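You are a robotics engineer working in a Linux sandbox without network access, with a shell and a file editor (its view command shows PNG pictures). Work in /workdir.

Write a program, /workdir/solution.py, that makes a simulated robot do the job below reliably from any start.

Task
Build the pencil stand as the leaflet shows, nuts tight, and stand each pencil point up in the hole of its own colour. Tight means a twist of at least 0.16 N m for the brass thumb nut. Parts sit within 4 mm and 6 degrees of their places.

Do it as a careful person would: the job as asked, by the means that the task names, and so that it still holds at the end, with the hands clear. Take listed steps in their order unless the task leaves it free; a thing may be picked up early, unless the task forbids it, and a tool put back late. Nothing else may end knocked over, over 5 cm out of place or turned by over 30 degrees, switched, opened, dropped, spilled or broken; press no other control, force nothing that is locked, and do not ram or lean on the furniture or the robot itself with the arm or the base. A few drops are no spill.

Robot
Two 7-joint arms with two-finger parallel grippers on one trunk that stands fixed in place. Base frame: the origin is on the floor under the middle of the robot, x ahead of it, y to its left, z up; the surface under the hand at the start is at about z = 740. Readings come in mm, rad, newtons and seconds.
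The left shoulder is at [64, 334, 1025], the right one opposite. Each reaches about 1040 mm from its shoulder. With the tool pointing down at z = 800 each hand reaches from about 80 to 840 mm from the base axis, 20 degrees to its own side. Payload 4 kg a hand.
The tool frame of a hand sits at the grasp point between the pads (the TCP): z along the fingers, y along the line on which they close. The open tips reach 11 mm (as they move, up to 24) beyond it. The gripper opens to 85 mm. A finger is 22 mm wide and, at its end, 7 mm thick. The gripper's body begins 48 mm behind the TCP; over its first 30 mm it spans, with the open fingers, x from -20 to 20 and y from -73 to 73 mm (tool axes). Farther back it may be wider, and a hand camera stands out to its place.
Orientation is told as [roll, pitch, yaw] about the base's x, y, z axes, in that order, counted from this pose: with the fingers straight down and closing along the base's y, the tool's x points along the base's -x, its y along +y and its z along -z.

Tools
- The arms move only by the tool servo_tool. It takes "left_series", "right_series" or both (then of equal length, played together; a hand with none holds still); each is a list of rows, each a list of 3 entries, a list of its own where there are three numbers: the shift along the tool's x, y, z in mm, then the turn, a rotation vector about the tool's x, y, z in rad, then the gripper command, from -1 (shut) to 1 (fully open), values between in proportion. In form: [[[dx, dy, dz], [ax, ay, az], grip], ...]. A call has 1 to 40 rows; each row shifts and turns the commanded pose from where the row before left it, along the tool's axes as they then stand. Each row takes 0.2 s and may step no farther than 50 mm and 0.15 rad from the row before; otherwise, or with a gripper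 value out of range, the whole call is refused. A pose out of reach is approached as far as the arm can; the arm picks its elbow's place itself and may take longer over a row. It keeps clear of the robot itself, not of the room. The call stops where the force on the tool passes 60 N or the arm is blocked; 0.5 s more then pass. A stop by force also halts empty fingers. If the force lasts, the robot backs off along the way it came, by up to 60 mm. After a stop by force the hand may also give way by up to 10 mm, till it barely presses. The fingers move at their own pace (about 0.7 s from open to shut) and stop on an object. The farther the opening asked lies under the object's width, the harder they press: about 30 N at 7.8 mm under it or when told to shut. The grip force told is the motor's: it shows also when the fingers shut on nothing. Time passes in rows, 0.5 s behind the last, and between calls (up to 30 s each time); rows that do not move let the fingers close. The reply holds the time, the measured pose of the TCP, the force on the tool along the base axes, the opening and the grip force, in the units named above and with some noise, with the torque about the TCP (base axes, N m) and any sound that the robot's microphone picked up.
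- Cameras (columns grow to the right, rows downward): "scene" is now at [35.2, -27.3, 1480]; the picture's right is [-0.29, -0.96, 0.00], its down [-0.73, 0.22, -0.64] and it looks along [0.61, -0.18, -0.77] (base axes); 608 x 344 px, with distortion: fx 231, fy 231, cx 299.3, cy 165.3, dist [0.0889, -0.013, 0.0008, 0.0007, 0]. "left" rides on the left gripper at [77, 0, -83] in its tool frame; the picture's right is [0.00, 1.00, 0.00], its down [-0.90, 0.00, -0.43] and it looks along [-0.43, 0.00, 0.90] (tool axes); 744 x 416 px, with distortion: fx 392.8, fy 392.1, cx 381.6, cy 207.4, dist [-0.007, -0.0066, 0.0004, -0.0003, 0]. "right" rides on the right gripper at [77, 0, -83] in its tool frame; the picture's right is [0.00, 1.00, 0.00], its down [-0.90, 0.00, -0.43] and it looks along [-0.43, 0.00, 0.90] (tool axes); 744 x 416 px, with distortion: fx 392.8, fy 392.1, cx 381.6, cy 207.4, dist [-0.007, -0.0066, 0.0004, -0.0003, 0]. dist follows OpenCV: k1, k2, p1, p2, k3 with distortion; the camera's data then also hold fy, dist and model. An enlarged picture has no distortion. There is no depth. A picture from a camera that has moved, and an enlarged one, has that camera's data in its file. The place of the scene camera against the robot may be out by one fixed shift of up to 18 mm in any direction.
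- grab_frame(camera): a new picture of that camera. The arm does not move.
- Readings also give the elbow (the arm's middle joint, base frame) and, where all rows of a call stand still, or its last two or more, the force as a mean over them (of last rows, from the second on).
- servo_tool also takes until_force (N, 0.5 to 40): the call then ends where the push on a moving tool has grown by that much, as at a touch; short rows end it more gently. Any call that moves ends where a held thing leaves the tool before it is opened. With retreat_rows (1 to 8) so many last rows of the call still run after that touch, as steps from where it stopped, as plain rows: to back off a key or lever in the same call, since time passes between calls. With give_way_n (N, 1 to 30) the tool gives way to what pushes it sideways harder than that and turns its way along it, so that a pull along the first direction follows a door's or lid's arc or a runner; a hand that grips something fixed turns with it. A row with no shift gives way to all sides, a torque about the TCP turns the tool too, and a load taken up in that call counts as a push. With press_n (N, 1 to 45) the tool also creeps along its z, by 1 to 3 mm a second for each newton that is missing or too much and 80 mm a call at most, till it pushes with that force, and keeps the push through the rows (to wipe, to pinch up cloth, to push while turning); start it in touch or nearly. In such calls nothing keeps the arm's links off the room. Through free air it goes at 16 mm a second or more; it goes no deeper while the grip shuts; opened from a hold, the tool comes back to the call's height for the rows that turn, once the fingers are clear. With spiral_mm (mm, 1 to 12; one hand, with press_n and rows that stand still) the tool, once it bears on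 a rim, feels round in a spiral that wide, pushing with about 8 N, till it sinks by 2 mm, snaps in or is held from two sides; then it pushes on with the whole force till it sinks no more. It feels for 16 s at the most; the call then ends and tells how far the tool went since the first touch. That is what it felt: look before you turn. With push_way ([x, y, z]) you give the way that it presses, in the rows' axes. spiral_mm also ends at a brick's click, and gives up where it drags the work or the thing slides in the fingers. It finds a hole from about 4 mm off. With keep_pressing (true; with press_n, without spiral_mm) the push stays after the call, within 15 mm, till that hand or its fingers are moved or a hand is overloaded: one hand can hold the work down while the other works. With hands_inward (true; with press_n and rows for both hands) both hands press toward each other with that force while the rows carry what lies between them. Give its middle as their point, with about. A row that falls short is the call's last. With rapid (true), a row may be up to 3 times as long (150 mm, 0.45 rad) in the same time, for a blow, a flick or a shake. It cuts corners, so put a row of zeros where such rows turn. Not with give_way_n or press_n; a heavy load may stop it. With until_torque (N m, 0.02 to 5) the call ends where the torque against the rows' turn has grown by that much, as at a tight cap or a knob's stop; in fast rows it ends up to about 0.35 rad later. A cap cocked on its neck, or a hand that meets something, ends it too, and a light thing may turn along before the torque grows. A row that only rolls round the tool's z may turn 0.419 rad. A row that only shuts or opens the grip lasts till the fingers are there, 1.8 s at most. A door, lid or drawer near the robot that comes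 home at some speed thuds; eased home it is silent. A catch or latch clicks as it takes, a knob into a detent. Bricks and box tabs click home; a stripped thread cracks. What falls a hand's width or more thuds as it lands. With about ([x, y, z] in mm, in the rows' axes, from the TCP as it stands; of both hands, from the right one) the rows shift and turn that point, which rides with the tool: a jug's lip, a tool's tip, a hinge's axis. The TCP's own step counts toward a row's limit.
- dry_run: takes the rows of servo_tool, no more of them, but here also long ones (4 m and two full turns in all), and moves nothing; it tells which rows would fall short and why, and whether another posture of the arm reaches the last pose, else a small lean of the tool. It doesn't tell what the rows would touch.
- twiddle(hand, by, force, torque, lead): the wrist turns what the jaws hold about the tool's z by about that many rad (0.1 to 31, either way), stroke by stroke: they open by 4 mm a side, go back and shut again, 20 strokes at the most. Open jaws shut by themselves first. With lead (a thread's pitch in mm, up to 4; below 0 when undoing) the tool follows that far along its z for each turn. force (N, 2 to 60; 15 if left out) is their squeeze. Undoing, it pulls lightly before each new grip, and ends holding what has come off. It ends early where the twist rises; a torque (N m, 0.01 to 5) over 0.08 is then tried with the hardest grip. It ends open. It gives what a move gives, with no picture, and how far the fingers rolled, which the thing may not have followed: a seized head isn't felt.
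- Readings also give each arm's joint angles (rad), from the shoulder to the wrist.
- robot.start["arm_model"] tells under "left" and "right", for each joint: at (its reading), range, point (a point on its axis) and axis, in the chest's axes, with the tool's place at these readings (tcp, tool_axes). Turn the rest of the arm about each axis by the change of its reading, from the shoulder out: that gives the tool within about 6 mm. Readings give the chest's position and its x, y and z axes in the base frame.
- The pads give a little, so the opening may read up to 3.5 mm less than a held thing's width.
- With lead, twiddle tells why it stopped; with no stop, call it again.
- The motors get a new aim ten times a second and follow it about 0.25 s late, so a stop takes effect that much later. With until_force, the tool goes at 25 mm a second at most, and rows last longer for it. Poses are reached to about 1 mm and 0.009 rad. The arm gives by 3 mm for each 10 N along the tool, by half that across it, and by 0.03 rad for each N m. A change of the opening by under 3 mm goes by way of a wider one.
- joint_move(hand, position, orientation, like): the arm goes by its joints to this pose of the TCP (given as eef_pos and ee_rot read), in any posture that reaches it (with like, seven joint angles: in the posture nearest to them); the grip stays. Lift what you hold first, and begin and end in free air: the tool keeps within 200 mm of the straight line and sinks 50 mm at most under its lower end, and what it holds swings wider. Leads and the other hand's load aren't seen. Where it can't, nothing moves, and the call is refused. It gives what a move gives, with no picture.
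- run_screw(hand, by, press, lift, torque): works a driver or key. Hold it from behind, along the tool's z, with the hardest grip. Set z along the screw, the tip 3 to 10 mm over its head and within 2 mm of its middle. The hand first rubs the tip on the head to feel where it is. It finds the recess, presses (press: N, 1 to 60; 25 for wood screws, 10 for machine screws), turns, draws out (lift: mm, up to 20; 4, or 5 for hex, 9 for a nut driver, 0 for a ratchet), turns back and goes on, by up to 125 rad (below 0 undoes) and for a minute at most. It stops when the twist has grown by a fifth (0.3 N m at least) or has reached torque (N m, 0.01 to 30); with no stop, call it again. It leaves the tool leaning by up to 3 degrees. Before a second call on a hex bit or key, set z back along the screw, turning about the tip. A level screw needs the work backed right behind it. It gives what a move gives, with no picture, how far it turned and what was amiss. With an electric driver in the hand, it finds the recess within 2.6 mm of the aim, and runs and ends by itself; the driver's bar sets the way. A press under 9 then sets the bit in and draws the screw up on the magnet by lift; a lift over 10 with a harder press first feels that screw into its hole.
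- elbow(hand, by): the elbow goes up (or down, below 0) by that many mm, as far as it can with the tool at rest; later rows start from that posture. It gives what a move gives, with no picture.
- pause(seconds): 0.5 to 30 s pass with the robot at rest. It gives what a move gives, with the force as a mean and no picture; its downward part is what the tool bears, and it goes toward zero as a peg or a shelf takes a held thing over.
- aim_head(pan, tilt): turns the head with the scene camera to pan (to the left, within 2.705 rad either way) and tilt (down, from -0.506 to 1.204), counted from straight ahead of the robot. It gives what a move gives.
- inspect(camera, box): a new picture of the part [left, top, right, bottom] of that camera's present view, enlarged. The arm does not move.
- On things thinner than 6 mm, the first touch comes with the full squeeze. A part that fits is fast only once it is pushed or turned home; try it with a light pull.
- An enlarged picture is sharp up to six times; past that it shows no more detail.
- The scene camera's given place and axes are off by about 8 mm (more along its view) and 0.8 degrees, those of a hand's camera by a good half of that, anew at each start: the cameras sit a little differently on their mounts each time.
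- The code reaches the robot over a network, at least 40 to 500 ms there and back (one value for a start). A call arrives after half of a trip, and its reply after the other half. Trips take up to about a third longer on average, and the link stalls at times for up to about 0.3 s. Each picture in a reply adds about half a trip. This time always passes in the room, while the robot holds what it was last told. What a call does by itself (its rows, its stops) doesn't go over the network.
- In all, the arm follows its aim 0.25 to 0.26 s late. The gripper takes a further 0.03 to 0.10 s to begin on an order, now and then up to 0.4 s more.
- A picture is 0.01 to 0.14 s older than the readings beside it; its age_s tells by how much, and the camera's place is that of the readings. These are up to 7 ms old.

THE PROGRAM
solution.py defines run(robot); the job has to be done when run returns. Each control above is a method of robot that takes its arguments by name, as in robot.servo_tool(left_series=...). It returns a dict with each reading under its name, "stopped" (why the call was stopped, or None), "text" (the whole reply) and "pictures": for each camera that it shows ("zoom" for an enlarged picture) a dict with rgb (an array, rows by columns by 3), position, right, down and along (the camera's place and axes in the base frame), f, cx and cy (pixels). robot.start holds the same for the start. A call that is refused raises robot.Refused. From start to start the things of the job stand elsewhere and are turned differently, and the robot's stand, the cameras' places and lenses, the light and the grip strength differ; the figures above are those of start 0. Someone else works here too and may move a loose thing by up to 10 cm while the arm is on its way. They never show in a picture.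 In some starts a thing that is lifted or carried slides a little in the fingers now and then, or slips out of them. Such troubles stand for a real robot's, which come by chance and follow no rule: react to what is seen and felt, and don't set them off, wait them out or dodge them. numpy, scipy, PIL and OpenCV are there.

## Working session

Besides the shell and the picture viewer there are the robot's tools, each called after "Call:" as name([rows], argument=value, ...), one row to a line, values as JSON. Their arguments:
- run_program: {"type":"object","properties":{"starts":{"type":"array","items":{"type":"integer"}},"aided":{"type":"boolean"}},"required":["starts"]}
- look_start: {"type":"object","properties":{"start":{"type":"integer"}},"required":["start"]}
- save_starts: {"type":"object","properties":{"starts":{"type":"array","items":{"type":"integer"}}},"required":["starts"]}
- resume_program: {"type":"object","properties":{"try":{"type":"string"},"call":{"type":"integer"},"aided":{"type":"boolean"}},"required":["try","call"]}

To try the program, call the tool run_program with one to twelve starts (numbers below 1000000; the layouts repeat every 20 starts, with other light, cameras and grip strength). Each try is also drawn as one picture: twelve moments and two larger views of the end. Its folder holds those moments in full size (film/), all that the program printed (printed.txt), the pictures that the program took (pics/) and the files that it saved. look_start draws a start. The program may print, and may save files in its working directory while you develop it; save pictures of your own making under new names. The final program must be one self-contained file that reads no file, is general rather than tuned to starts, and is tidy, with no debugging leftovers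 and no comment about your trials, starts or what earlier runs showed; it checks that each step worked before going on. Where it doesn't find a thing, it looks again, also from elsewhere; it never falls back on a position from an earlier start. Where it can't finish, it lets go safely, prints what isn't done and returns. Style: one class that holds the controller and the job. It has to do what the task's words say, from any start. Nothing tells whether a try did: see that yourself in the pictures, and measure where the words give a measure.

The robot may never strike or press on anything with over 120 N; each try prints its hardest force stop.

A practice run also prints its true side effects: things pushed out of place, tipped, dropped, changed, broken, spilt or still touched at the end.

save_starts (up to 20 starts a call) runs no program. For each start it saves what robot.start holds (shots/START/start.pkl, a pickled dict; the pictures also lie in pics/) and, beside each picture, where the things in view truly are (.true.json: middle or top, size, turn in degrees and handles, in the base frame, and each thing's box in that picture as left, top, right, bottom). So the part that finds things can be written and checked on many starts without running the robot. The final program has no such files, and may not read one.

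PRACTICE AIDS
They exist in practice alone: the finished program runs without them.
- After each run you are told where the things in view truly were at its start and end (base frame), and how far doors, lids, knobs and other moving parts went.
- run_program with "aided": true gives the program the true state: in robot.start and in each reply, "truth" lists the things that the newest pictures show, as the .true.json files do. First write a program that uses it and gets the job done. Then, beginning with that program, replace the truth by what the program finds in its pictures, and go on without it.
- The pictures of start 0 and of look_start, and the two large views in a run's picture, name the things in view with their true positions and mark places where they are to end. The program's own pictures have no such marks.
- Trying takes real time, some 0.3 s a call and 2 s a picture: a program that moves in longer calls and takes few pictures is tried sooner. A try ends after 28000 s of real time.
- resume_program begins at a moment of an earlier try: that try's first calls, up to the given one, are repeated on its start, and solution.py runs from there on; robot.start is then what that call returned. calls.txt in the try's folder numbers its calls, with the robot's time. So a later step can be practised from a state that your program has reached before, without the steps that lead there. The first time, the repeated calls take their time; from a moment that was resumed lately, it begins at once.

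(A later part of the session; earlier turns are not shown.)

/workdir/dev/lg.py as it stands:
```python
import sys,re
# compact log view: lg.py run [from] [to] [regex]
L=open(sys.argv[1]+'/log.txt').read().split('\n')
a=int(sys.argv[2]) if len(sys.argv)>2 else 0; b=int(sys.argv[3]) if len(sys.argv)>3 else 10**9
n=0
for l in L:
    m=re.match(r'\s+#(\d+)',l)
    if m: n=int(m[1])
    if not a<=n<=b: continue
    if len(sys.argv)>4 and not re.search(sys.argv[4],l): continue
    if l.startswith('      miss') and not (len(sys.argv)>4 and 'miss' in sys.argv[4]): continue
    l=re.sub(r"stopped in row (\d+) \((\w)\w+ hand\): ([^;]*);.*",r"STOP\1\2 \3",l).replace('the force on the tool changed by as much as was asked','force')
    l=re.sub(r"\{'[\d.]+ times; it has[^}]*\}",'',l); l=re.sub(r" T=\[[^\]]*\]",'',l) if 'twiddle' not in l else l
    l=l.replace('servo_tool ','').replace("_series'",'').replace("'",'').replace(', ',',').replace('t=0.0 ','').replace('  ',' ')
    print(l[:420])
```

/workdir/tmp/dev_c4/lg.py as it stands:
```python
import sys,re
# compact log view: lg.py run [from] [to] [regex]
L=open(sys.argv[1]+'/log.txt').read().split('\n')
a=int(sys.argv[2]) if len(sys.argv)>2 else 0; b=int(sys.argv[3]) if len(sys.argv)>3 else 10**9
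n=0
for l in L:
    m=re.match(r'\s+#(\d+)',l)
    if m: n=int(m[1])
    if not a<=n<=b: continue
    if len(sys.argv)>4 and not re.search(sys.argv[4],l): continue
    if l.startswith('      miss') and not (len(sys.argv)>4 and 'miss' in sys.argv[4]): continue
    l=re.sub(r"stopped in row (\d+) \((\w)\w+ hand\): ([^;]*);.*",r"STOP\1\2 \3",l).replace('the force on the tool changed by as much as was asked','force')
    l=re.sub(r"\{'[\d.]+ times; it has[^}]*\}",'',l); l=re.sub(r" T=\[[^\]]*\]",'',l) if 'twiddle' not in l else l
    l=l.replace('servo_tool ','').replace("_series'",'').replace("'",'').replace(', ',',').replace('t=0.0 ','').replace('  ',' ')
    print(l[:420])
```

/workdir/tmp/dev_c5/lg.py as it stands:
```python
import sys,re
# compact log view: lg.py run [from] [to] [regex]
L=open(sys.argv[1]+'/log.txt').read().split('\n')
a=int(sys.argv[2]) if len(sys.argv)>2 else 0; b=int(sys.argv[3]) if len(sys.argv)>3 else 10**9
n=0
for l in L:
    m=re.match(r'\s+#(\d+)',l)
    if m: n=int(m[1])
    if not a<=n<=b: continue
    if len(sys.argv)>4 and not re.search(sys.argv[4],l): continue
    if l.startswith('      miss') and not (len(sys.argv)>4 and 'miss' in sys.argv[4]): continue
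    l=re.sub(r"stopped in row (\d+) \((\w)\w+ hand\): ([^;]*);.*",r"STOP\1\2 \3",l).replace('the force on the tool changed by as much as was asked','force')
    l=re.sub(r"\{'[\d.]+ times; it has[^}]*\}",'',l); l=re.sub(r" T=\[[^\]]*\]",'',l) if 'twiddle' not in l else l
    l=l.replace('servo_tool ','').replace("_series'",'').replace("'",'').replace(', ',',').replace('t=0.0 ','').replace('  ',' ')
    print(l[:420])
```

View /workdir/tmp/m.png

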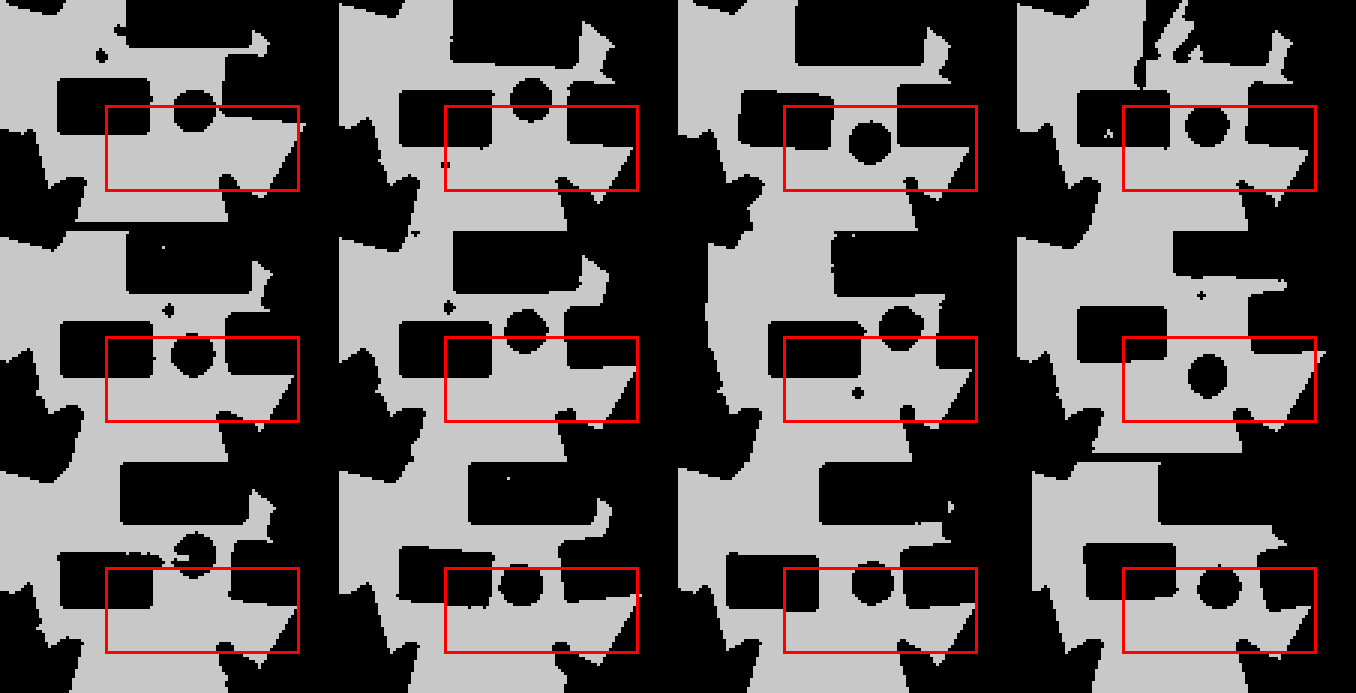

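Call:
run_program(starts=[41,42,45,46,49,50,51,52,53,54,55,57])

```text
start 41: the program ran to its end; ended at 1728 s after 595 calls; force stops 0; side effects: none; picture: runs/020_start41/film.png
truly, at the start (base frame, mm): stone stand base middle [649.0, -204.0, 786.0], turned 175.0 degrees; walnut spacer middle [471.0, -41.0, 748.0], turned -80.0 degrees; walnut spacer middle [549.0, 1.0, 773.0], turned -136.0 degrees; walnut spacer middle [580.0, -68.0, 773.0], turned -17.0 degrees; colour wheel ring middle [589.0, 162.0, 764.0], turned -15.0 degrees; teal brush cup middle [433.0, 80.0, 782.0], turned -147.0 degrees; signal red pencil middle [600.0, -524.0, 760.0], turned 178.0 degrees; bright orange pencil middle [606.0, -400.0, 760.0], turned 178.0 degrees; canary yellow pencil middle [601.0, -600.0, 760.0], turned -2.0 degrees; meadow green pencil middle [602.0, -450.0, 760.0], turned 178.0 degrees; lake teal pencil middle [607.0, -350.0, 760.0], turned 178.0 degrees; true blue pencil middle [603.0, -550.0, 760.0], turned -2.0 degrees; royal purple pencil middle [601.0, -475.0, 760.0], turned 178.0 degrees; lotus pink pencil middle [598.0, -624.0, 760.0], turned 178.0 degrees; chalk white pencil middle [607.0, -425.0, 760.0], turned 178.0 degrees; mist grey pencil middle [598.0, -574.0, 760.0], turned 178.0 degrees
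truly, at the end (base frame, mm): stone stand base middle [650.0, -204.0, 786.0], turned 175.0 degrees; walnut spacer middle [644.0, -169.0, 791.0], turned 153.0 degrees; walnut spacer middle [622.0, -227.0, 791.0], turned -167.0 degrees; walnut spacer middle [683.0, -217.0, 791.0], turned -40.0 degrees; colour wheel ring middle [650.0, -204.0, 820.0], turned 54.0 degrees; teal brush cup middle [649.0, -204.0, 808.0], turned 179.0 degrees; signal red pencil middle [604.0, -172.0, 843.0], turned 164.0 degrees; bright orange pencil middle [626.0, -153.0, 844.0], turned 179.0 degrees; canary yellow pencil middle [655.0, -149.0, 843.0], turned -153.0 degrees; meadow green pencil middle [682.0, -158.0, 843.0], turned 121.0 degrees; lake teal pencil middle [701.0, -181.0, 843.0], turned 79.0 degrees; true blue pencil middle [706.0, -209.0, 843.0], turned 24.0 degrees; royal purple pencil middle [695.0, -237.0, 843.0], turned 152.0 degrees; lotus pink pencil middle [674.0, -256.0, 843.0], turned -179.0 degrees; chalk white pencil middle [644.0, -260.0, 843.0], turned 165.0 degrees; mist grey pencil middle [618.0, -250.0, 843.0], turned 104.0 degrees
Trouble with cup 1: no cup is to be seen.
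Trouble with the white pencil: the pencil has moved.
24 1727.6 595

start 42: the program ran to its end; ended at 1124 s after 338 calls; force stops 0; side effects: none; picture: runs/020_start42/film.png
truly, at the start (base frame, mm): stone stand base middle [579.0, -179.0, 786.0], turned -87.0 degrees; walnut spacer middle [470.0, 153.0, 765.0], turned -121.0 degrees; walnut spacer middle [750.0, -9.0, 765.0], turned 2.0 degrees; walnut spacer middle [707.0, -120.0, 765.0], turned -72.0 degrees; colour wheel ring middle [588.0, 160.0, 764.0], turned -15.0 degrees; teal brush cup middle [713.0, 53.0, 782.0], turned 94.0 degrees; signal red pencil middle [606.0, -495.0, 760.0], turned -178.0 degrees; bright orange pencil middle [603.0, -371.0, 760.0], turned -178.0 degrees; canary yellow pencil middle [613.0, -570.0, 760.0], turned 2.0 degrees; meadow green pencil middle [603.0, -421.0, 760.0], turned -178.0 degrees; lake teal pencil middle [600.0, -321.0, 760.0], turned -178.0 degrees; true blue pencil middle [611.0, -520.0, 760.0], turned 2.0 degrees; royal purple pencil middle [604.0, -446.0, 760.0], turned -178.0 degrees; lotus pink pencil middle [612.0, -595.0, 760.0], turned -178.0 degrees; chalk white pencil middle [606.0, -395.0, 760.0], turned -178.0 degrees; mist grey pencil middle [608.0, -545.0, 760.0], turned -178.0 degrees
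truly, at the end (base frame, mm): stone stand base middle [579.0, -179.0, 786.0], turned -87.0 degrees; walnut spacer middle [586.0, -144.0, 791.0], turned -136.0 degrees; walnut spacer middle [546.0, -191.0, 791.0], turned -50.0 degrees; walnut spacer middle [606.0, -202.0, 791.0], turned -84.0 degrees; colour wheel ring middle [579.0, -179.0, 820.0], turned 34.0 degrees; teal brush cup middle [713.0, 53.0, 782.0], turned 94.0 degrees; signal red pencil middle [606.0, -495.0, 760.0], turned -178.0 degrees; bright orange pencil middle [603.0, -371.0, 760.0], turned -178.0 degrees; canary yellow pencil middle [613.0, -570.0, 760.0], turned 2.0 degrees; meadow green pencil middle [603.0, -421.0, 760.0], turned -178.0 degrees; lake teal pencil middle [600.0, -321.0, 760.0], turned -178.0 degrees; true blue pencil middle [611.0, -520.0, 760.0], turned 2.0 degrees; royal purple pencil middle [604.0, -446.0, 760.0], turned -178.0 degrees; lotus pink pencil middle [612.0, -595.0, 760.0], turned -178.0 degrees; chalk white pencil middle [606.0, -395.0, 760.0], turned -178.0 degrees; mist grey pencil middle [608.0, -545.0, 760.0], turned -178.0 degrees
Trouble with nut 1: the nut slipped out of the right hand.
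Trouble with nut 2: the nut cannot be gripped where it is.
Trouble with nut 2: the fingers did not close on the nut.
Trouble with nut 3: the nut cannot be gripped where it is.
Trouble with nut 3: the nut cannot be gripped where it is.
Trouble with nut 3: the nut cannot be gripped where it is.
Trouble with nut 3: the nut cannot be gripped where it is.
Trouble with nut 3: the nut cannot be gripped where it is.
Trouble with nut 3: the nut cannot be gripped where it is.
Not done: nut 3, cup 1, the red pencil, the orange pencil, the yellow pencil, the green pencil, the teal pencil, the blue pencil, the purple pencil, the pink pencil, the white pencil, the grey pencil, the black pencil, the brown pencil.
10 1123.4 338

start 45: the program ran to its end; ended at 1443 s after 426 calls; force stops 0; side effects: none; picture: runs/020_start45/film.png
truly, at the start (base frame, mm): stone stand base middle [616.0, -190.0, 786.0], turned -82.0 degrees; walnut spacer middle [475.0, -90.0, 765.0], turned -94.0 degrees; walnut spacer middle [412.0, 108.0, 765.0], turned -49.0 degrees; walnut spacer middle [618.0, -53.0, 773.0], turned 107.0 degrees; colour wheel ring middle [596.0, 160.0, 764.0], turned -15.0 degrees; teal brush cup middle [488.0, -202.0, 782.0], turned 53.0 degrees; signal red pencil middle [603.0, -522.0, 760.0], turned 166.0 degrees; bright orange pencil middle [636.0, -402.0, 760.0], turned 166.0 degrees; canary yellow pencil middle [588.0, -596.0, 760.0], turned -14.0 degrees; meadow green pencil middle [621.0, -450.0, 760.0], turned 166.0 degrees; lake teal pencil middle [648.0, -353.0, 760.0], turned 166.0 degrees; true blue pencil middle [600.0, -548.0, 760.0], turned -14.0 degrees; royal purple pencil middle [615.0, -474.0, 760.0], turned 166.0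 degrees; lotus pink pencil middle [580.0, -620.0, 760.0], turned 166.0 degrees; chalk white pencil middle [631.0, -426.0, 760.0], turned 166.0 degrees; mist grey pencil middle [590.0, -571.0, 760.0], turned 166.0 degrees
truly, at the end (base frame, mm): stone stand base middle [616.0, -191.0, 786.0], turned -82.0 degrees; walnut spacer middle [583.0, -205.0, 791.0], turned -96.0 degrees; walnut spacer middle [621.0, -156.0, 791.0], turned -98.0 degrees; walnut spacer middle [645.0, -212.0, 791.0], turned 91.0 degrees; colour wheel ring middle [617.0, -192.0, 820.0], turned 38.0 degrees; teal brush cup middle [294.0, -405.0, 760.0], turned 28.0 degrees; signal red pencil middle [603.0, -522.0, 760.0], turned 166.0 degrees; bright orange pencil middle [636.0, -402.0, 760.0], turned 166.0 degrees; canary yellow pencil middle [588.0, -596.0, 760.0], turned -14.0 degrees; meadow green pencil middle [621.0, -450.0, 760.0], turned 166.0 degrees; lake teal pencil middle [648.0, -353.0, 760.0], turned 166.0 degrees; true blue pencil middle [600.0, -548.0, 760.0], turned -14.0 degrees; royal purple pencil middle [615.0, -474.0, 760.0], turned 166.0 degrees; lotus pink pencil middle [580.0, -620.0, 760.0], turned 166.0 degrees; chalk white pencil middle [631.0, -426.0, 760.0], turned 166.0 degrees; mist grey pencil middle [590.0, -571.0, 760.0], turned 166.0 degrees
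Trouble with spacer 3: the spacer is not where it was.
Trouble with ring 1: the ring slipped out of the right hand.
Trouble with nut 2: the nut is not where it was.
Trouble with nut 3: the nut is not where it was.
Trouble with nut 3: the nut is not where it was.
Trouble with cup 1: the cup slipped out of the right hand.
Trouble with cup 1: no cup is to be seen.
Trouble with cup 1: no cup is to be seen.
Trouble with cup 1: no cup is to be seen.
Trouble with cup 1: no cup is to be seen.
Trouble with cup 1: no cup is to be seen.
Not done: cup 1, the red pencil, the orange pencil, the yellow pencil, the green pencil, the teal pencil, the blue pencil, the purple pencil, the pink pencil, the white pencil, the grey pencil, the black pencil, the brown pencil.
11 1442.4 426

start 46: the program ran to its end; ended at 1855 s after 721 calls; force stops 0; side effects: none; picture: runs/020_start46/film.png
truly, at the start (base frame, mm): stone stand base middle [617.0, -208.0, 786.0], turned -92.0 degrees; walnut spacer middle [485.0, 29.0, 765.0], turned 164.0 degrees; walnut spacer middle [786.0, -13.0, 765.0], turned 94.0 degrees; walnut spacer middle [784.0, -276.0, 765.0], turned -175.0 degrees; colour wheel ring middle [638.0, 160.0, 764.0], turned -15.0 degrees; teal brush cup middle [494.0, -34.0, 782.0], turned -83.0 degrees; signal red pencil middle [670.0, -530.0, 760.0], turned 176.0 degrees; bright orange pencil middle [681.0, -406.0, 760.0], turned 176.0 degrees; canary yellow pencil middle [668.0, -605.0, 760.0], turned -4.0 degrees; meadow green pencil middle [675.0, -455.0, 760.0], turned 176.0 degrees; lake teal pencil middle [685.0, -356.0, 760.0], turned 176.0 degrees; true blue pencil middle [672.0, -555.0, 760.0], turned -4.0 degrees; royal purple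 pencil middle [673.0, -480.0, 760.0], turned 176.0 degrees; lotus pink pencil middle [665.0, -630.0, 760.0], turned 176.0 degrees; chalk white pencil middle [681.0, -431.0, 760.0], turned 176.0 degrees; mist grey pencil middle [666.0, -580.0, 760.0], turned 176.0 degrees
truly, at the end (base frame, mm): stone stand base middle [617.0, -208.0, 786.0], turned -92.0 degrees; walnut spacer middle [583.0, -216.0, 791.0], turned 101.0 degrees; walnut spacer middle [642.0, -233.0, 791.0], turned 75.0 degrees; colour wheel ring middle [618.0, -207.0, 820.0], turned 148.0 degrees; teal brush cup middle [617.0, -207.0, 808.0], turned -105.0 degrees; signal red pencil middle [588.0, -255.0, 843.0], turned 151.0 degrees; bright orange pencil middle [569.0, -234.0, 843.0], turned 66.0 degrees; canary yellow pencil middle [562.0, -206.0, 843.0], turned 22.0 degrees; meadow green pencil middle [571.0, -178.0, 843.0], turned -150.0 degrees; lake teal pencil middle [592.0, -158.0, 843.0], turned 159.0 degrees; true blue pencil middle [620.0, -151.0, 843.0], turned -38.0 degrees; royal purple pencil middle [647.0, -160.0, 843.0], turned 107.0 degrees; lotus pink pencil middle [667.0, -181.0, 843.0], turned 80.0 degrees; chalk white pencil middle [674.0, -209.0, 843.0], turned -111.0 degrees; mist grey pencil middle [665.0, -237.0, 843.0], turned -163.0 degrees; coal black pencil middle [644.0, -257.0, 843.0], turned -9.0 degrees
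Trouble with nut 3: the fingers did not close on the nut.
Trouble with the yellow pencil: the pencil has moved.
Trouble with the yellow pencil: the pencil has moved.
Trouble with the yellow pencil: the pencil has moved.
Trouble with the yellow pencil: the pencil has moved.
Trouble with the green pencil: the fingers did not close on the pencil.
Trouble with the blue pencil: the pencil has moved.
Trouble with the blue pencil: the pencil has moved.
24 1854.3 721

start 49: the program ran to its end; ended at 1202 s after 308 calls; force stops 0; side effects: none; picture: runs/020_start49/film.png
truly, at the start (base frame, mm): stone stand base middle [583.0, -191.0, 786.0], turned 15.0 degrees; walnut spacer middle [392.0, 19.0, 765.0], turned -147.0 degrees; walnut spacer middle [456.0, -161.0, 765.0], turned -34.0 degrees; walnut spacer middle [539.0, -34.0, 773.0], turned 103.0 degrees; colour wheel ring middle [577.0, 152.0, 764.0], turned -14.0 degrees; teal brush cup middle [711.0, -134.0, 782.0], turned -2.0 degrees; signal red pencil middle [638.0, -515.0, 760.0], turned -177.0 degrees; bright orange pencil middle [634.0, -390.0, 760.0], turned -177.0 degrees; canary yellow pencil middle [646.0, -590.0, 760.0], turned 3.0 degrees; meadow green pencil middle [634.0, -440.0, 760.0], turned -177.0 degrees; lake teal pencil middle [631.0, -340.0, 760.0], turned -177.0 degrees; true blue pencil middle [644.0, -540.0, 760.0], turned 3.0 degrees; royal purple pencil middle [636.0, -465.0, 760.0], turned -177.0 degrees; lotus pink pencil middle [645.0, -615.0, 760.0], turned -177.0 degrees; chalk white pencil middle [637.0, -415.0, 760.0], turned -177.0 degrees; mist grey pencil middle [641.0, -565.0, 760.0], turned -177.0 degrees
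truly, at the end (base frame, mm): stone stand base middle [583.0, -191.0, 786.0], turned 15.0 degrees; walnut spacer middle [547.0, -190.0, 791.0], turned 176.0 degrees; walnut spacer middle [601.0, -159.0, 791.0], turned -52.0 degrees; walnut spacer middle [600.0, -221.0, 791.0], turned 75.0 degrees; colour wheel ring middle [583.0, -190.0, 820.0], turned 15.0 degrees; teal brush cup middle [711.0, -134.0, 782.0], turned -2.0 degrees; signal red pencil middle [638.0, -515.0, 760.0], turned -177.0 degrees; bright orange pencil middle [634.0, -390.0, 760.0], turned -177.0 degrees; canary yellow pencil middle [646.0, -590.0, 760.0], turned 3.0 degrees; meadow green pencil middle [634.0, -440.0, 760.0], turned -177.0 degrees; lake teal pencil middle [631.0, -340.0, 760.0], turned -177.0 degrees; true blue pencil middle [644.0, -540.0, 760.0], turned 3.0 degrees; royal purple pencil middle [636.0, -465.0, 760.0], turned -177.0 degrees; lotus pink pencil middle [645.0, -615.0, 760.0], turned -177.0 degrees; chalk white pencil middle [637.0, -415.0, 760.0], turned -177.0 degrees; mist grey pencil middle [641.0, -565.0, 760.0], turned -177.0 degrees
Trouble with nut 2: the nut slipped out of the right hand.
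Trouble with nut 2: a finger touched something beside the nut.
Trouble with nut 2: the nut did not get tight.
Trouble with nut 2: the nut has moved.
Trouble with nut 2: the fingers did not close on the nut.
Trouble with nut 2: the fingers did not close on the nut.
Not done: nut 2, nut 3, cup 1, the red pencil, the orange pencil, the yellow pencil, the green pencil, the teal pencil, the blue pencil, the purple pencil, the pink pencil, the white pencil, the grey pencil, the black pencil, the brown pencil.
9 1202.0 308

start 50: the program ran to its end; ended at 1585 s after 621 calls; force stops 0; side effects: none; picture: runs/020_start50/film.png
truly, at the start (base frame, mm): stone stand base middle [578.0, -190.0, 786.0], turned -90.0 degrees; walnut spacer middle [723.0, 60.0, 765.0], turned -55.0 degrees; walnut spacer middle [432.0, -239.0, 765.0], turned 147.0 degrees; walnut spacer middle [635.0, 4.0, 773.0], turned -42.0 degrees; colour wheel ring middle [588.0, 160.0, 764.0], turned -15.0 degrees; teal brush cup middle [695.0, -229.0, 782.0], turned 130.0 degrees; signal red pencil middle [593.0, -504.0, 760.0], turned -179.0 degrees; bright orange pencil middle [592.0, -379.0, 760.0], turned -179.0 degrees; canary yellow pencil middle [598.0, -579.0, 760.0], turned 1.0 degrees; meadow green pencil middle [591.0, -429.0, 760.0], turned -179.0 degrees; lake teal pencil middle [591.0, -329.0, 760.0], turned -179.0 degrees; true blue pencil middle [597.0, -529.0, 760.0], turned 1.0 degrees; royal purple pencil middle [591.0, -454.0, 760.0], turned -179.0 degrees; lotus pink pencil middle [597.0, -604.0, 760.0], turned -179.0 degrees; chalk white pencil middle [594.0, -404.0, 760.0], turned -179.0 degrees; mist grey pencil middle [594.0, -554.0, 760.0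], turned -179.0 degrees
truly, at the end (base frame, mm): stone stand base middle [578.0, -191.0, 786.0], turned -90.0 degrees; walnut spacer middle [587.0, -157.0, 791.0], turned -50.0 degrees; walnut spacer middle [603.0, -217.0, 791.0], turned 140.0 degrees; walnut spacer middle [544.0, -200.0, 791.0], turned -49.0 degrees; colour wheel ring middle [578.0, -191.0, 820.0], turned 29.0 degrees; teal brush cup middle [578.0, -192.0, 808.0], turned 142.0 degrees; signal red pencil middle [550.0, -142.0, 843.0], turned 174.0 degrees; bright orange pencil middle [579.0, -134.0, 843.0], turned 126.0 degrees; canary yellow pencil middle [606.0, -143.0, 843.0], turned -72.0 degrees; meadow green pencil middle [627.0, -164.0, 843.0], turned 101.0 degrees; lake teal pencil middle [634.0, -191.0, 843.0], turned -128.0 degrees; true blue pencil middle [627.0, -220.0, 843.0], turned 14.0 degrees; royal purple pencil middle [605.0, -240.0, 843.0], turned 176.0 degrees; lotus pink pencil middle [578.0, -246.0, 843.0], turned 156.0 degrees; chalk white pencil middle [549.0, -239.0, 843.0], turned 115.0 degrees; mist grey pencil middle [530.0, -218.0, 843.0], turned 45.0 degrees
Trouble with spacer 1: the spacer is not where it was.
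24 1584.5 621

start 51: the program ran to its end; ended at 1717 s after 634 calls; force stops 0; side effects: none; picture: runs/020_start51/film.png
truly, at the start (base frame, mm): stone stand base middle [516.0, -239.0, 786.0], turned 19.0 degrees; walnut spacer middle [700.0, -319.0, 765.0], turned 5.0 degrees; walnut spacer middle [404.0, -28.0, 765.0], turned 102.0 degrees; walnut spacer middle [728.0, -274.0, 765.0], turned 77.0 degrees; colour wheel ring middle [597.0, 107.0, 764.0], turned -17.0 degrees; teal brush cup middle [715.0, -182.0, 782.0], turned -1.0 degrees; signal red pencil middle [611.0, -576.0, 760.0], turned 180.0 degrees; bright orange pencil middle [614.0, -451.0, 760.0], turned 180.0 degrees; canary yellow pencil middle [615.0, -651.0, 760.0], turned 0.0 degrees; meadow green pencil middle [612.0, -501.0, 760.0], turned 180.0 degrees; lake teal pencil middle [614.0, -401.0, 760.0], turned 180.0 degrees; true blue pencil middle [615.0, -601.0, 760.0], turned 0.0 degrees; royal purple pencil middle [612.0, -526.0, 760.0], turned 180.0 degrees; lotus pink pencil middle [613.0, -676.0, 760.0], turned 180.0 degrees; chalk white pencil middle [616.0, -476.0, 760.0], turned 180.0 degrees; mist grey pencil middle [611.0, -626.0, 760.0], turned 180.0 degrees
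truly, at the end (base frame, mm): stone stand base middle [515.0, -239.0, 786.0], turned 18.0 degrees; walnut spacer middle [480.0, -241.0, 791.0], turned 76.0 degrees; colour wheel ring middle [516.0, -239.0, 820.0], turned 18.0 degrees; teal brush cup middle [515.0, -238.0, 808.0], turned -7.0 degrees; signal red pencil middle [499.0, -186.0, 844.0], turned -135.0 degrees; bright orange pencil middle [527.0, -184.0, 844.0], turned 153.0 degrees; canary yellow pencil middle [553.0, -197.0, 843.0], turned -77.0 degrees; meadow green pencil middle [569.0, -222.0, 844.0], turned 131.0 degrees; lake teal pencil middle [570.0, -251.0, 843.0], turned -166.0 degrees; true blue pencil middle [557.0, -276.0, 843.0], turned -17.0 degrees; royal purple pencil middle [532.0, -292.0, 843.0], turned 153.0 degrees; lotus pink pencil middle [503.0, -293.0, 843.0], turned 101.0 degrees; chalk white pencil middle [477.0, -280.0, 843.0], turned 118.0 degrees; mist grey pencil middle [462.0, -256.0, 843.0], turned 72.0 degrees; coal black pencil middle [461.0, -227.0, 844.0], turned -128.0 degrees; bark brown pencil middle [474.0, -201.0, 844.0], turned -140.0 degrees
Trouble with nut 2: the nut slipped out of the right hand.
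24 1716.8 634

start 52: the program ran to its end; ended at 1514 s after 599 calls; force stops 0; side effects: none; picture: runs/020_start52/film.png
truly, at the start (base frame, mm): stone stand base middle [557.0, -196.0, 786.0], turned -93.0 degrees; walnut spacer middle [522.0, -93.0, 765.0], turned -114.0 degrees; walnut spacer middle [443.0, -33.0, 765.0], turned 152.0 degrees; walnut spacer middle [443.0, 115.0, 765.0], turned 24.0 degrees; colour wheel ring middle [588.0, 160.0, 764.0], turned -15.0 degrees; teal brush cup middle [697.0, -134.0, 782.0], turned 124.0 degrees; signal red pencil middle [593.0, -520.0, 760.0], turned -179.0 degrees; bright orange pencil middle [592.0, -395.0, 760.0], turned -179.0 degrees; canary yellow pencil middle [599.0, -595.0, 760.0], turned 1.0 degrees; meadow green pencil middle [591.0, -445.0, 760.0], turned -179.0 degrees; lake teal pencil middle [590.0, -345.0, 760.0], turned -179.0 degrees; true blue pencil middle [597.0, -545.0, 760.0], turned 1.0 degrees; royal purple pencil middle [591.0, -470.0, 760.0], turned -179.0 degrees; lotus pink pencil middle [597.0, -620.0, 760.0], turned -179.0 degrees; chalk white pencil middle [594.0, -420.0, 760.0], turned -179.0 degrees; mist grey pencil middle [594.0, -570.0, 760.0], turned -179.0 degrees
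truly, at the end (base frame, mm): stone stand base middle [555.0, -195.0, 786.0], turned -93.0 degrees; walnut spacer middle [565.0, -161.0, 791.0], turned -118.0 degrees; walnut spacer middle [578.0, -221.0, 791.0], turned 122.0 degrees; walnut spacer middle [520.0, -202.0, 791.0], turned -6.0 degrees; colour wheel ring middle [555.0, -195.0, 820.0], turned 27.0 degrees; teal brush cup middle [555.0, -194.0, 808.0], turned 124.0 degrees; signal red pencil middle [529.0, -145.0, 843.0], turned -164.0 degrees; bright orange pencil middle [558.0, -139.0, 843.0], turned 116.0 degrees; canary yellow pencil middle [585.0, -148.0, 843.0], turned -101.0 degrees; meadow green pencil middle [605.0, -170.0, 843.0], turned 44.0 degrees; lake teal pencil middle [610.0, -198.0, 843.0], turned 129.0 degrees; true blue pencil middle [601.0, -226.0, 843.0], turned 19.0 degrees; royal purple pencil middle [580.0, -245.0, 843.0], turned 174.0 degrees; lotus pink pencil middle [551.0, -251.0, 843.0], turned 99.0 degrees; chalk white pencil middle [524.0, -242.0, 843.0], turned 78.0 degrees; mist grey pencil middle [504.0, -220.0, 843.0], turned 51.0 degrees
Trouble with spacer 3: no spacer is to be seen.
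24 1514.3 599

start 53: the program ran to its end; ended at 1162 s after 346 calls; force stops 0; side effects: none; picture: runs/020_start53/film.png
truly, at the start (base frame, mm): stone stand base middle [656.0, -305.0, 786.0], turned -166.0 degrees; walnut spacer middle [508.0, -346.0, 765.0], turned 116.0 degrees; walnut spacer middle [720.0, -121.0, 765.0], turned 120.0 degrees; walnut spacer middle [563.0, -135.0, 773.0], turned 160.0 degrees; colour wheel ring middle [588.0, 60.0, 764.0], turned -15.0 degrees; teal brush cup middle [446.0, -166.0, 782.0], turned -18.0 degrees; signal red pencil middle [618.0, -627.0, 760.0], turned 178.0 degrees; bright orange pencil middle [625.0, -502.0, 760.0], turned 178.0 degrees; canary yellow pencil middle [619.0, -702.0, 760.0], turned -2.0 degrees; meadow green pencil middle [621.0, -552.0, 760.0], turned 178.0 degrees; lake teal pencil middle [627.0, -452.0, 760.0], turned 178.0 degrees; true blue pencil middle [621.0, -652.0, 760.0], turned -2.0 degrees; royal purple pencil middle [620.0, -577.0, 760.0], turned 178.0 degrees; lotus pink pencil middle [615.0, -727.0, 760.0], turned 178.0 degrees; chalk white pencil middle [626.0, -527.0, 760.0], turned 178.0 degrees; mist grey pencil middle [616.0, -677.0, 760.0], turned 178.0 degrees
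truly, at the end (base frame, mm): stone stand base middle [649.0, -305.0, 786.0], turned -162.0 degrees; walnut spacer middle [685.0, -303.0, 791.0], turned 116.0 degrees; walnut spacer middle [630.0, -275.0, 791.0], turned 122.0 degrees; walnut spacer middle [633.0, -336.0, 791.0], turned 139.0 degrees; colour wheel ring middle [649.0, -305.0, 820.0], turned 78.0 degrees; teal brush cup middle [446.0, -166.0, 782.0], turned -18.0 degrees; signal red pencil middle [618.0, -627.0, 760.0], turned 178.0 degrees; bright orange pencil middle [625.0, -502.0, 760.0], turned 178.0 degrees; canary yellow pencil middle [619.0, -702.0, 760.0], turned -2.0 degrees; meadow green pencil middle [621.0, -552.0, 760.0], turned 178.0 degrees; lake teal pencil middle [627.0, -452.0, 760.0], turned 178.0 degrees; true blue pencil middle [621.0, -652.0, 760.0], turned -2.0 degrees; royal purple pencil middle [620.0, -577.0, 760.0], turned 178.0 degrees; lotus pink pencil middle [615.0, -727.0, 760.0], turned 178.0 degrees; chalk white pencil middle [626.0, -527.0, 760.0], turned 178.0 degrees; mist grey pencil middle [616.0, -677.0, 760.0], turned 178.0 degrees
Trouble with spacer 3: the spacer did not go home.
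Trouble with nut 3: no nut is to be seen.
Trouble with nut 3: no nut is to be seen.
Trouble with nut 3: the fingers did not close on the nut.
Trouble with nut 3: the fingers did not close on the nut.
Trouble with nut 3: no nut is to be seen.
Trouble with nut 3: the fingers did not close on the nut.
Not done: nut 3, cup 1, the red pencil, the orange pencil, the yellow pencil, the green pencil, the teal pencil, the blue pencil, the purple pencil, the pink pencil, the white pencil, the grey pencil, the black pencil, the brown pencil.
10 1161.8 346

start 54: the program ran to its end; ended at 1412 s after 563 calls; force stops 0; side effects: none; picture: runs/020_start54/film.png
truly, at the start (base frame, mm): stone stand base middle [502.0, -199.0, 786.0], turned 86.0 degrees; walnut spacer middle [494.0, 117.0, 765.0], turned 86.0 degrees; walnut spacer middle [446.0, 25.0, 765.0], turned 159.0 degrees; walnut spacer middle [633.0, -198.0, 765.0], turned 161.0 degrees; colour wheel ring middle [638.0, 160.0, 764.0], turned -15.0 degrees; teal brush cup middle [768.0, -179.0, 782.0], turned 2.0 degrees; signal red pencil middle [677.0, -530.0, 760.0], turned -177.0 degrees; bright orange pencil middle [672.0, -405.0, 760.0], turned -177.0 degrees; canary yellow pencil middle [685.0, -604.0, 760.0], turned 3.0 degrees; meadow green pencil middle [673.0, -455.0, 760.0], turned -177.0 degrees; lake teal pencil middle [669.0, -355.0, 760.0], turned -177.0 degrees; true blue pencil middle [683.0, -555.0, 760.0], turned 3.0 degrees; royal purple pencil middle [674.0, -480.0, 760.0], turned -177.0 degrees; lotus pink pencil middle [685.0, -630.0, 760.0], turned -177.0 degrees; chalk white pencil middle [675.0, -430.0, 760.0], turned -177.0 degrees; mist grey pencil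 middle [680.0, -580.0, 760.0], turned -177.0 degrees
truly, at the end (base frame, mm): stone stand base middle [503.0, -199.0, 786.0], turned 85.0 degrees; walnut spacer middle [480.0, -171.0, 791.0], turned 66.0 degrees; walnut spacer middle [491.0, -232.0, 791.0], turned 119.0 degrees; walnut spacer middle [539.0, -192.0, 791.0], turned 173.0 degrees; colour wheel ring middle [504.0, -198.0, 820.0], turned -155.0 degrees; teal brush cup middle [768.0, -179.0, 782.0], turned 2.0 degrees; signal red pencil middle [677.0, -530.0, 760.0], turned -177.0 degrees; bright orange pencil middle [672.0, -405.0, 760.0], turned -177.0 degrees; canary yellow pencil middle [685.0, -604.0, 760.0], turned 3.0 degrees; meadow green pencil middle [673.0, -455.0, 760.0], turned -177.0 degrees; lake teal pencil middle [669.0, -355.0, 760.0], turned -177.0 degrees; true blue pencil middle [683.0, -555.0, 760.0], turned 3.0 degrees; royal purple pencil middle [674.0, -480.0, 760.0], turned -177.0 degrees; lotus pink pencil middle [685.0, -630.0, 760.0], turned -177.0 degrees; chalk white pencil middle [675.0, -430.0, 760.0], turned -177.0 degrees; mist grey pencil middle [680.0, -580.0, 760.0], turned -177.0 degrees
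Trouble with nut 1: the nut slipped out of the right hand.
Trouble with nut 1: the nut did not get tight.
Trouble with nut 1: the nut did not take its thread.
Trouble with nut 1: the nut slipped out of the right hand.
Trouble with nut 1: the nut did not take its thread.
Trouble with nut 1: the nut did not take its thread.
Not done: nut 1, nut 2, nut 3, cup 1, the red pencil, the orange pencil, the yellow pencil, the green pencil, the teal pencil, the blue pencil, the purple pencil, the pink pencil, the white pencil, the grey pencil, the black pencil, the brown pencil.
8 1411.8 563

start 55: the program ran to its end; ended at 2126 s after 762 calls; force stops 0; side effects: none; picture: runs/020_start55/film.png
truly, at the start (base frame, mm): stone stand base middle [670.0, -213.0, 786.0], turned 87.0 degrees; walnut spacer middle [458.0, -184.0, 765.0], turned 58.0 degrees; walnut spacer middle [454.0, -109.0, 765.0], turned 44.0 degrees; walnut spacer middle [451.0, -17.0, 765.0], turned -45.0 degrees; colour wheel ring middle [588.0, 160.0, 764.0], turned -15.0 degrees; teal brush cup middle [655.0, -117.0, 776.0], turned -49.0 degrees; signal red pencil middle [606.0, -533.0, 760.0], turned 174.0 degrees; bright orange pencil middle [621.0, -409.0, 760.0], turned 174.0 degrees; canary yellow pencil middle [603.0, -608.0, 760.0], turned -6.0 degrees; meadow green pencil middle [614.0, -458.0, 760.0], turned 174.0 degrees; lake teal pencil middle [626.0, -359.0, 760.0], turned 174.0 degrees; true blue pencil middle [608.0, -558.0, 760.0], turned -6.0 degrees; royal purple pencil middle [611.0, -483.0, 760.0], turned 174.0 degrees; lotus pink pencil middle [598.0, -632.0, 760.0], turned 174.0 degrees; chalk white pencil middle [620.0, -434.0, 760.0], turned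 174.0 degrees; mist grey pencil middle [601.0, -582.0, 760.0], turned 174.0 degrees
truly, at the end (base frame, mm): stone stand base middle [670.0, -212.0, 786.0], turned 87.0 degrees; walnut spacer middle [704.0, -204.0, 791.0], turned 48.0 degrees; walnut spacer middle [659.0, -246.0, 791.0], turned 29.0 degrees; walnut spacer middle [647.0, -185.0, 791.0], turned -66.0 degrees; colour wheel ring middle [670.0, -212.0, 820.0], turned -152.0 degrees; teal brush cup middle [669.0, -211.0, 808.0], turned 175.0 degrees; signal red pencil middle [696.0, -261.0, 843.0], turned 180.0 degrees; bright orange pencil middle [667.0, -268.0, 843.0], turned 114.0 degrees; canary yellow pencil middle [640.0, -258.0, 843.0], turned -78.0 degrees; meadow green pencil middle [620.0, -237.0, 844.0], turned 101.0 degrees; lake teal pencil middle [614.0, -209.0, 843.0], turned -125.0 degrees; true blue pencil middle [623.0, -182.0, 843.0], turned -22.0 degrees; royal purple pencil middle [644.0, -161.0, 843.0], turned 170.0 degrees; lotus pink pencil middle [673.0, -156.0, 843.0], turned 157.0 degrees; chalk white pencil middle [700.0, -165.0, 844.0], turned 0.0 degrees; mist grey pencil middle [720.0, -186.0, 844.0], turned -32.0 degrees
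Trouble with spacer 1: a hand was stopped on its way: right hand out of reach, approached as far as the arm can.
Trouble with ring 1: the ring slipped out of the right hand.
Trouble with nut 1: the nut is not where it was.
Trouble with cup 1: no cup is to be seen.
Trouble with cup 1: no cup is to be seen.
24 2124.9 762

start 57: the program ran to its end; ended at 1303 s after 342 calls; force stops 0; side effects: none; picture: runs/020_start57/film.png
truly, at the start (base frame, mm): stone stand base middle [573.0, -173.0, 786.0], turned -87.0 degrees; walnut spacer middle [688.0, -206.0, 765.0], turned -66.0 degrees; walnut spacer middle [733.0, -98.0, 765.0], turned -44.0 degrees; walnut spacer middle [434.0, -99.0, 765.0], turned 173.0 degrees; colour wheel ring middle [608.0, 158.0, 764.0], turned -20.0 degrees; teal brush cup middle [554.0, -52.0, 790.0], turned 76.0 degrees; signal red pencil middle [638.0, -503.0, 760.0], turned -173.0 degrees; bright orange pencil middle [625.0, -378.0, 760.0], turned -173.0 degrees; canary yellow pencil middle [652.0, -577.0, 760.0], turned 7.0 degrees; meadow green pencil middle [629.0, -428.0, 760.0], turned -173.0 degrees; lake teal pencil middle [619.0, -329.0, 760.0], turned -173.0 degrees; true blue pencil middle [645.0, -527.0, 760.0], turned 7.0 degrees; royal purple pencil middle [632.0, -453.0, 760.0], turned -173.0 degrees; lotus pink pencil middle [653.0, -602.0, 760.0], turned -173.0 degrees; chalk white pencil middle [630.0, -403.0, 760.0], turned -173.0 degrees; mist grey pencil middle [645.0, -552.0, 760.0], turned -173.0 degrees
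truly, at the end (base frame, mm): stone stand base middle [574.0, -175.0, 786.0], turned -87.0 degrees; walnut spacer middle [582.0, -140.0, 791.0], turned -48.0 degrees; walnut spacer middle [541.0, -186.0, 791.0], turned 153.0 degrees; colour wheel ring middle [575.0, -175.0, 820.0], turned 33.0 degrees; teal brush cup middle [574.0, -175.0, 808.0], turned 64.0 degrees; signal red pencil middle [544.0, -128.0, 843.0], turned -175.0 degrees; bright orange pencil middle [571.0, -119.0, 843.0], turned 150.0 degrees; canary yellow pencil middle [652.0, -576.0, 760.0], turned 7.0 degrees; meadow green pencil middle [629.0, -428.0, 760.0], turned -173.0 degrees; lake teal pencil middle [619.0, -329.0, 760.0], turned -173.0 degrees; true blue pencil middle [645.0, -527.0, 760.0], turned 7.0 degrees; royal purple pencil middle [632.0, -453.0, 760.0], turned -173.0 degrees; lotus pink pencil middle [653.0, -601.0, 760.0], turned -173.0 degrees; chalk white pencil middle [630.0, -403.0, 760.0], turned -173.0 degrees; mist grey pencil middle [645.0, -552.0, 760.0], turned -173.0 degrees; coal black pencil middle [637.0, -477.0, 760.0], turned 7.0 degrees
Trouble with the yellow pencil: the pencil has moved.
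Trouble with the yellow pencil: the pencil has moved.
Trouble with the yellow pencil: the pencil has moved.
Trouble with the yellow pencil: the pencil has moved.
Trouble with the yellow pencil: the pencil has moved.
Trouble with the yellow pencil: the pencil has moved.
Not done: the yellow pencil, the green pencil, the teal pencil, the blue pencil, the purple pencil, the pink pencil, the white pencil, the grey pencil, the black pencil, the brown pencil.
14 1301.8 342
```

```bash
cd /workdir; python3 dev/lg.py runs/020_start54 90 330 '^(>|!|<|TOUCH|ROLLED|TWIDDLE|HELD|SEEN|EXAM|ABOVE|STAND)|twiddle' | cut -c1-190 | head -90
```

```text
ABOVE [ 0.45 1.03 20.31]
TOUCH [-0.75 3.03 14.91]
TOUCH [-1.3  0.07 4.95]
TOUCH [-0.44 0.16 -0.51]
STAND 0.6 [-0.18 0.33 -0.  0.17]
> attempt [nut,0,0] 
> fit [nut,0] 
> examine [<nut [504.2 -41.1 750.6] [ 0.026 -0.04  0.999] 0.55>] 
< find_parts [<nut [504.1 -40.9 749.5] [ 0.001 -0.019 1.  ] 0.85>]
EXAMINED <nut [504.1 -40.9 749.6] [-0. -0. 1.] 0> 0.89 740.58 [0.99,1.00]
> gripping [<nut [504.1 -40.9 750. ] [-0. -0. 1.] 0.55>,[<nut [ 537.8 -191.7 834. ] [0. 0. 1.] 0>]] 
< gripping [[504.11 -40.87 769.93],R(z=[-0. 0. -1.],x=[0.8 0.6 0. ]),35.00,<nut [504.1 -40.9 750. ] [-0. -0. 1.] 0.55>]
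> pick [<nut [504.1 -40.9 750. ] [-0. -0. 1.] 0.55>,[504.11 -40.87 769.93],R(z=[-0. 0. -1.],x=[0.8 0.6 0. ]),35.00,<nut [504.1 -40.9 750. ] [-0. -0. 1.] 0.55>] 
SEEN <nut [504.4 -41.2 750. ] [-0. -0. 1.] 0.55> 0.88 [ 0.29 -0.33 0. ]
HELD <nut [ 0.4 0. 22.2] [ 0.002 0.005 -1.  ] 0.55>
> start_thread [0] 
! start_thread the nut slipped out of the right hand
! fit the nut slipped out of the right hand
! attempt the nut slipped out of the right hand
> attempt [nut,0,1] 
> put_down [] 
> find_stand [] 
> take_stock [[view,view,view,view]] 
< find_parts [<cup [ 767.9 -177.9 783.5] [-0.011 -0.008 1.  ] 0.47>]
< find_parts []
< find_parts [<nut [766.4 -3.4 749.3] [-0.062 0.021 0.998] 0.59>,<nut [ 694.6 -250.5 750.2] [-0.022 0.053 0.998] 0.52>,<nut [531.9 -68.3 747. ] [0.073 0.221 0.973] 0.36>]
> fit [nut,0] 
> examine [<nut [531.9 -68.3 747. ] [0.073 0.221 0.973] 0.36>] 
< find_parts [<nut [533. -67.5 745.3] [-0.072 -0.066 0.995] 0.43>]
EXAMINED <nut [532.7 -67.7 745.6] [-0. -0. 1.] 0> 0.69 736.56 [0.41,0.96]
> gripping [<nut [532.7 -67.7 745.6] [-0. -0. 1.] 0.36>,[<nut [ 536.5 -192.2 834. ] [0. 0. 1.] 0>]] 
< gripping [[532.71 -67.7 765.44],R(z=[-0. 0. -1.],x=[0.9 0.43 0. ]),30.00,<nut [532.7 -67.7 745.6] [-0. -0. 1.] 0.36>]
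> pick [<nut [532.7 -67.7 745.6] [-0. -0. 1.] 0.36>,[532.71 -67.7 765.44],R(z=[-0. 0. -1.],x=[0.9 0.43 0. ]),30.00,<nut [532.7 -67.7 745.6] [-0. -0. 1.] 0.36>] 
SEEN <nut [532.8 -68.2 745.6] [-0. 0. 1.] 0.36> 0.86 [ 0.1 -0.52 -0. ]
HELD <nut [-1.  0. 22.1] [-0.002 -0.  -1.  ] 0.36>
> start_thread [0] 
STAND 0.56 [ 1.06 0.53 -0.  -0.1 ]
ABOVE [-0.29 0.75 12.13]
TOUCH [0.29 1.45 3.43]
ROLLED [1.08 3.53 3.33]
STAND 0.64 [ 0.09 0.  -0.  0.09]
ABOVE [-0.94 0.67 12.53]
TOUCH [-0.74 0.27 1.53]
ROLLED [ 0.15 -0.63 -4.47]
STAND 0.65 [ 0.51 -0.08 -0.  -1.06]
ABOVE [ 2.01 -0.36 13.53]
TOUCH [2.91 1.04 3.43]
ROLLED [2.69 2.56 3.33]
STAND 0.64 [-0.12 0.12 -0.  -0.01]
ABOVE [-1.85 0.38 12.24]
TOUCH [-1.68 0.27 1.64]
ROLLED [-1.78 0.57 -4.67]
< start_thread <nut [ 538.1 -192.3 834. ] [0. 0. 1.] 0>
> tighten [<nut [ 538.1 -192.3 834. ] [0. 0. 1.] 0>] 
 #174 t=462.9 twiddle {hand: right,by: 31,force: 15,torque: 0.22,lead: 1.0} right p=[536.5,-192.3,852.7] F=[0.2,-0.1,-0.8] T=[-0.03,-0.01,0.03] w=34.4 ff=0.0 j=[0.8,0.8,0.9,1.6,-0.7,1.1,-3.1
TWIDDLE 15.01 -6.57
 #177 t=538.1 twiddle {hand: right,by: 31,force: 15,torque: 0.22,lead: 1.0} right p=[537.2,-192.5,859.3] F=[0.5,0.1,-0.2] T=[0.01,-0.02,0.0] w=21.3 ff=0.1 j=[0.7,0.7,0.6,1.6,-0.4,1.0,-2.4] {
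TWIDDLE 32.99 2.64
 #180 t=604.6 twiddle {hand: right,by: 31,force: 15,torque: 0.22,lead: 1.0} right p=[536.2,-192.6,855.6] F=[0.3,0.3,-0.8] T=[-0.01,0.03,0.02] w=33.8 ff=0.1 j=[0.8,0.8,1.0,1.6,-0.7,1.1,-3.1] 
TWIDDLE 46.43 -1.06
 #181 t=621.1 twiddle {hand: right,by: 31,force: 15,torque: 0.22,lead: 1.0} right p=[536.3,-192.6,858.7] F=[1.0,0.6,0.0] T=[0.01,-0.03,0.0] w=13.0 ff=32.4 j=[0.4,0.6,0.1,1.6,-0.1,0.9,-0.4] {
TWIDDLE 46.43 2.03
 #184 t=645.0 twiddle {hand: right,by: 31,force: 15,torque: 0.22,lead: 1.0} right p=[538.6,-192.0,858.9] F=[0.2,0.6,0.0] T=[0.0,-0.03,0.01] w=13.0 ff=32.9 j=[0.3,0.6,0.1,1.6,-0.0,0.9,-0.3] {
TWIDDLE 49.39 2.23
! tighten the nut did not get tight
! fit the nut did not get tight
! attempt the nut did not get tight
> attempt [nut,0,2] 
> put_down [] 
> find_stand [] 
> take_stock [[view,view,view,view]] 
< find_parts [<cup [ 769.4 -177.5 782. ] [-0.012 0.017 1.  ] 0.49>]
< find_parts []
< find_parts [<nut [ 695.4 -252.2 746.9] [-0.105 0.049 0.993] 0.55>,<nut [767.7 -2.8 748.1] [-0.01 -0.037 0.999] 0.45>,<nut [763.  1.8 761.5] [ 0.034 -0.488 0.872] 0.27>]
> fit [nut,0] 
> examine [<nut [ 695.4 -252.2 746.9] [-0.105 0.049 0.993] 0.55>] 
< find_parts [<nut [ 694.2 -251.7 749.5] [-0.026 -0.014 1.  ] 0.87>]
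EXAMINED <nut [ 694.2 -251.7 749.5] [-0. -0. 1.] 0> 0.92 740.49 [0.97,1.00]
> gripping [<nut [ 694.2 -251.7 750. ] [-0. -0. 1.] 0.55>,[<nut [ 539.1 -192.  834. ] [0. 0. 1.] 0>]] 
< gripping [[ 694.19 -251.74 769.9 ],R(z=[-0. 0. -1.],x=[0.99 0.17 0. ]),35.00,<nut [ 694.2 -251.7 750. ] [-0. -0. 1.] 0.55>]
> pick [<nut [ 694.2 -251.7 750. ] [-0. -0. 1.] 0.55>,[ 694.19 -251.74 769.9 ],R(z=[-0. 0. -1.],x=[0.99 0.17 0. ]),35.00,<nut [ 694.2 -251.7 750. ] [-0. -0. 1.] 0.55>] 
SEEN <nut [ 694.5 -252.  750. ] [-0. -0. 1.] 0.55> 0.88 [ 0.29 -0.31 -0. ]
HELD <nut [ 1.  0. 20.7] [ 0.002 -0.004 -1.  ] 0.55>
> start_thread [0] 
STAND 0.58 [ 0.93 0.14 -0.  0.02]
ABOVE [ 1.2 -0.37 13.91]
TOUCH [ 1.1 -0.41 13.81]
ROLLED [ 3.39 -3.69 13.91]
STAND 0.63 [-0.03 0.27 -0.  -0.17]
ABOVE [ 0.2  0.13 13.71]
```

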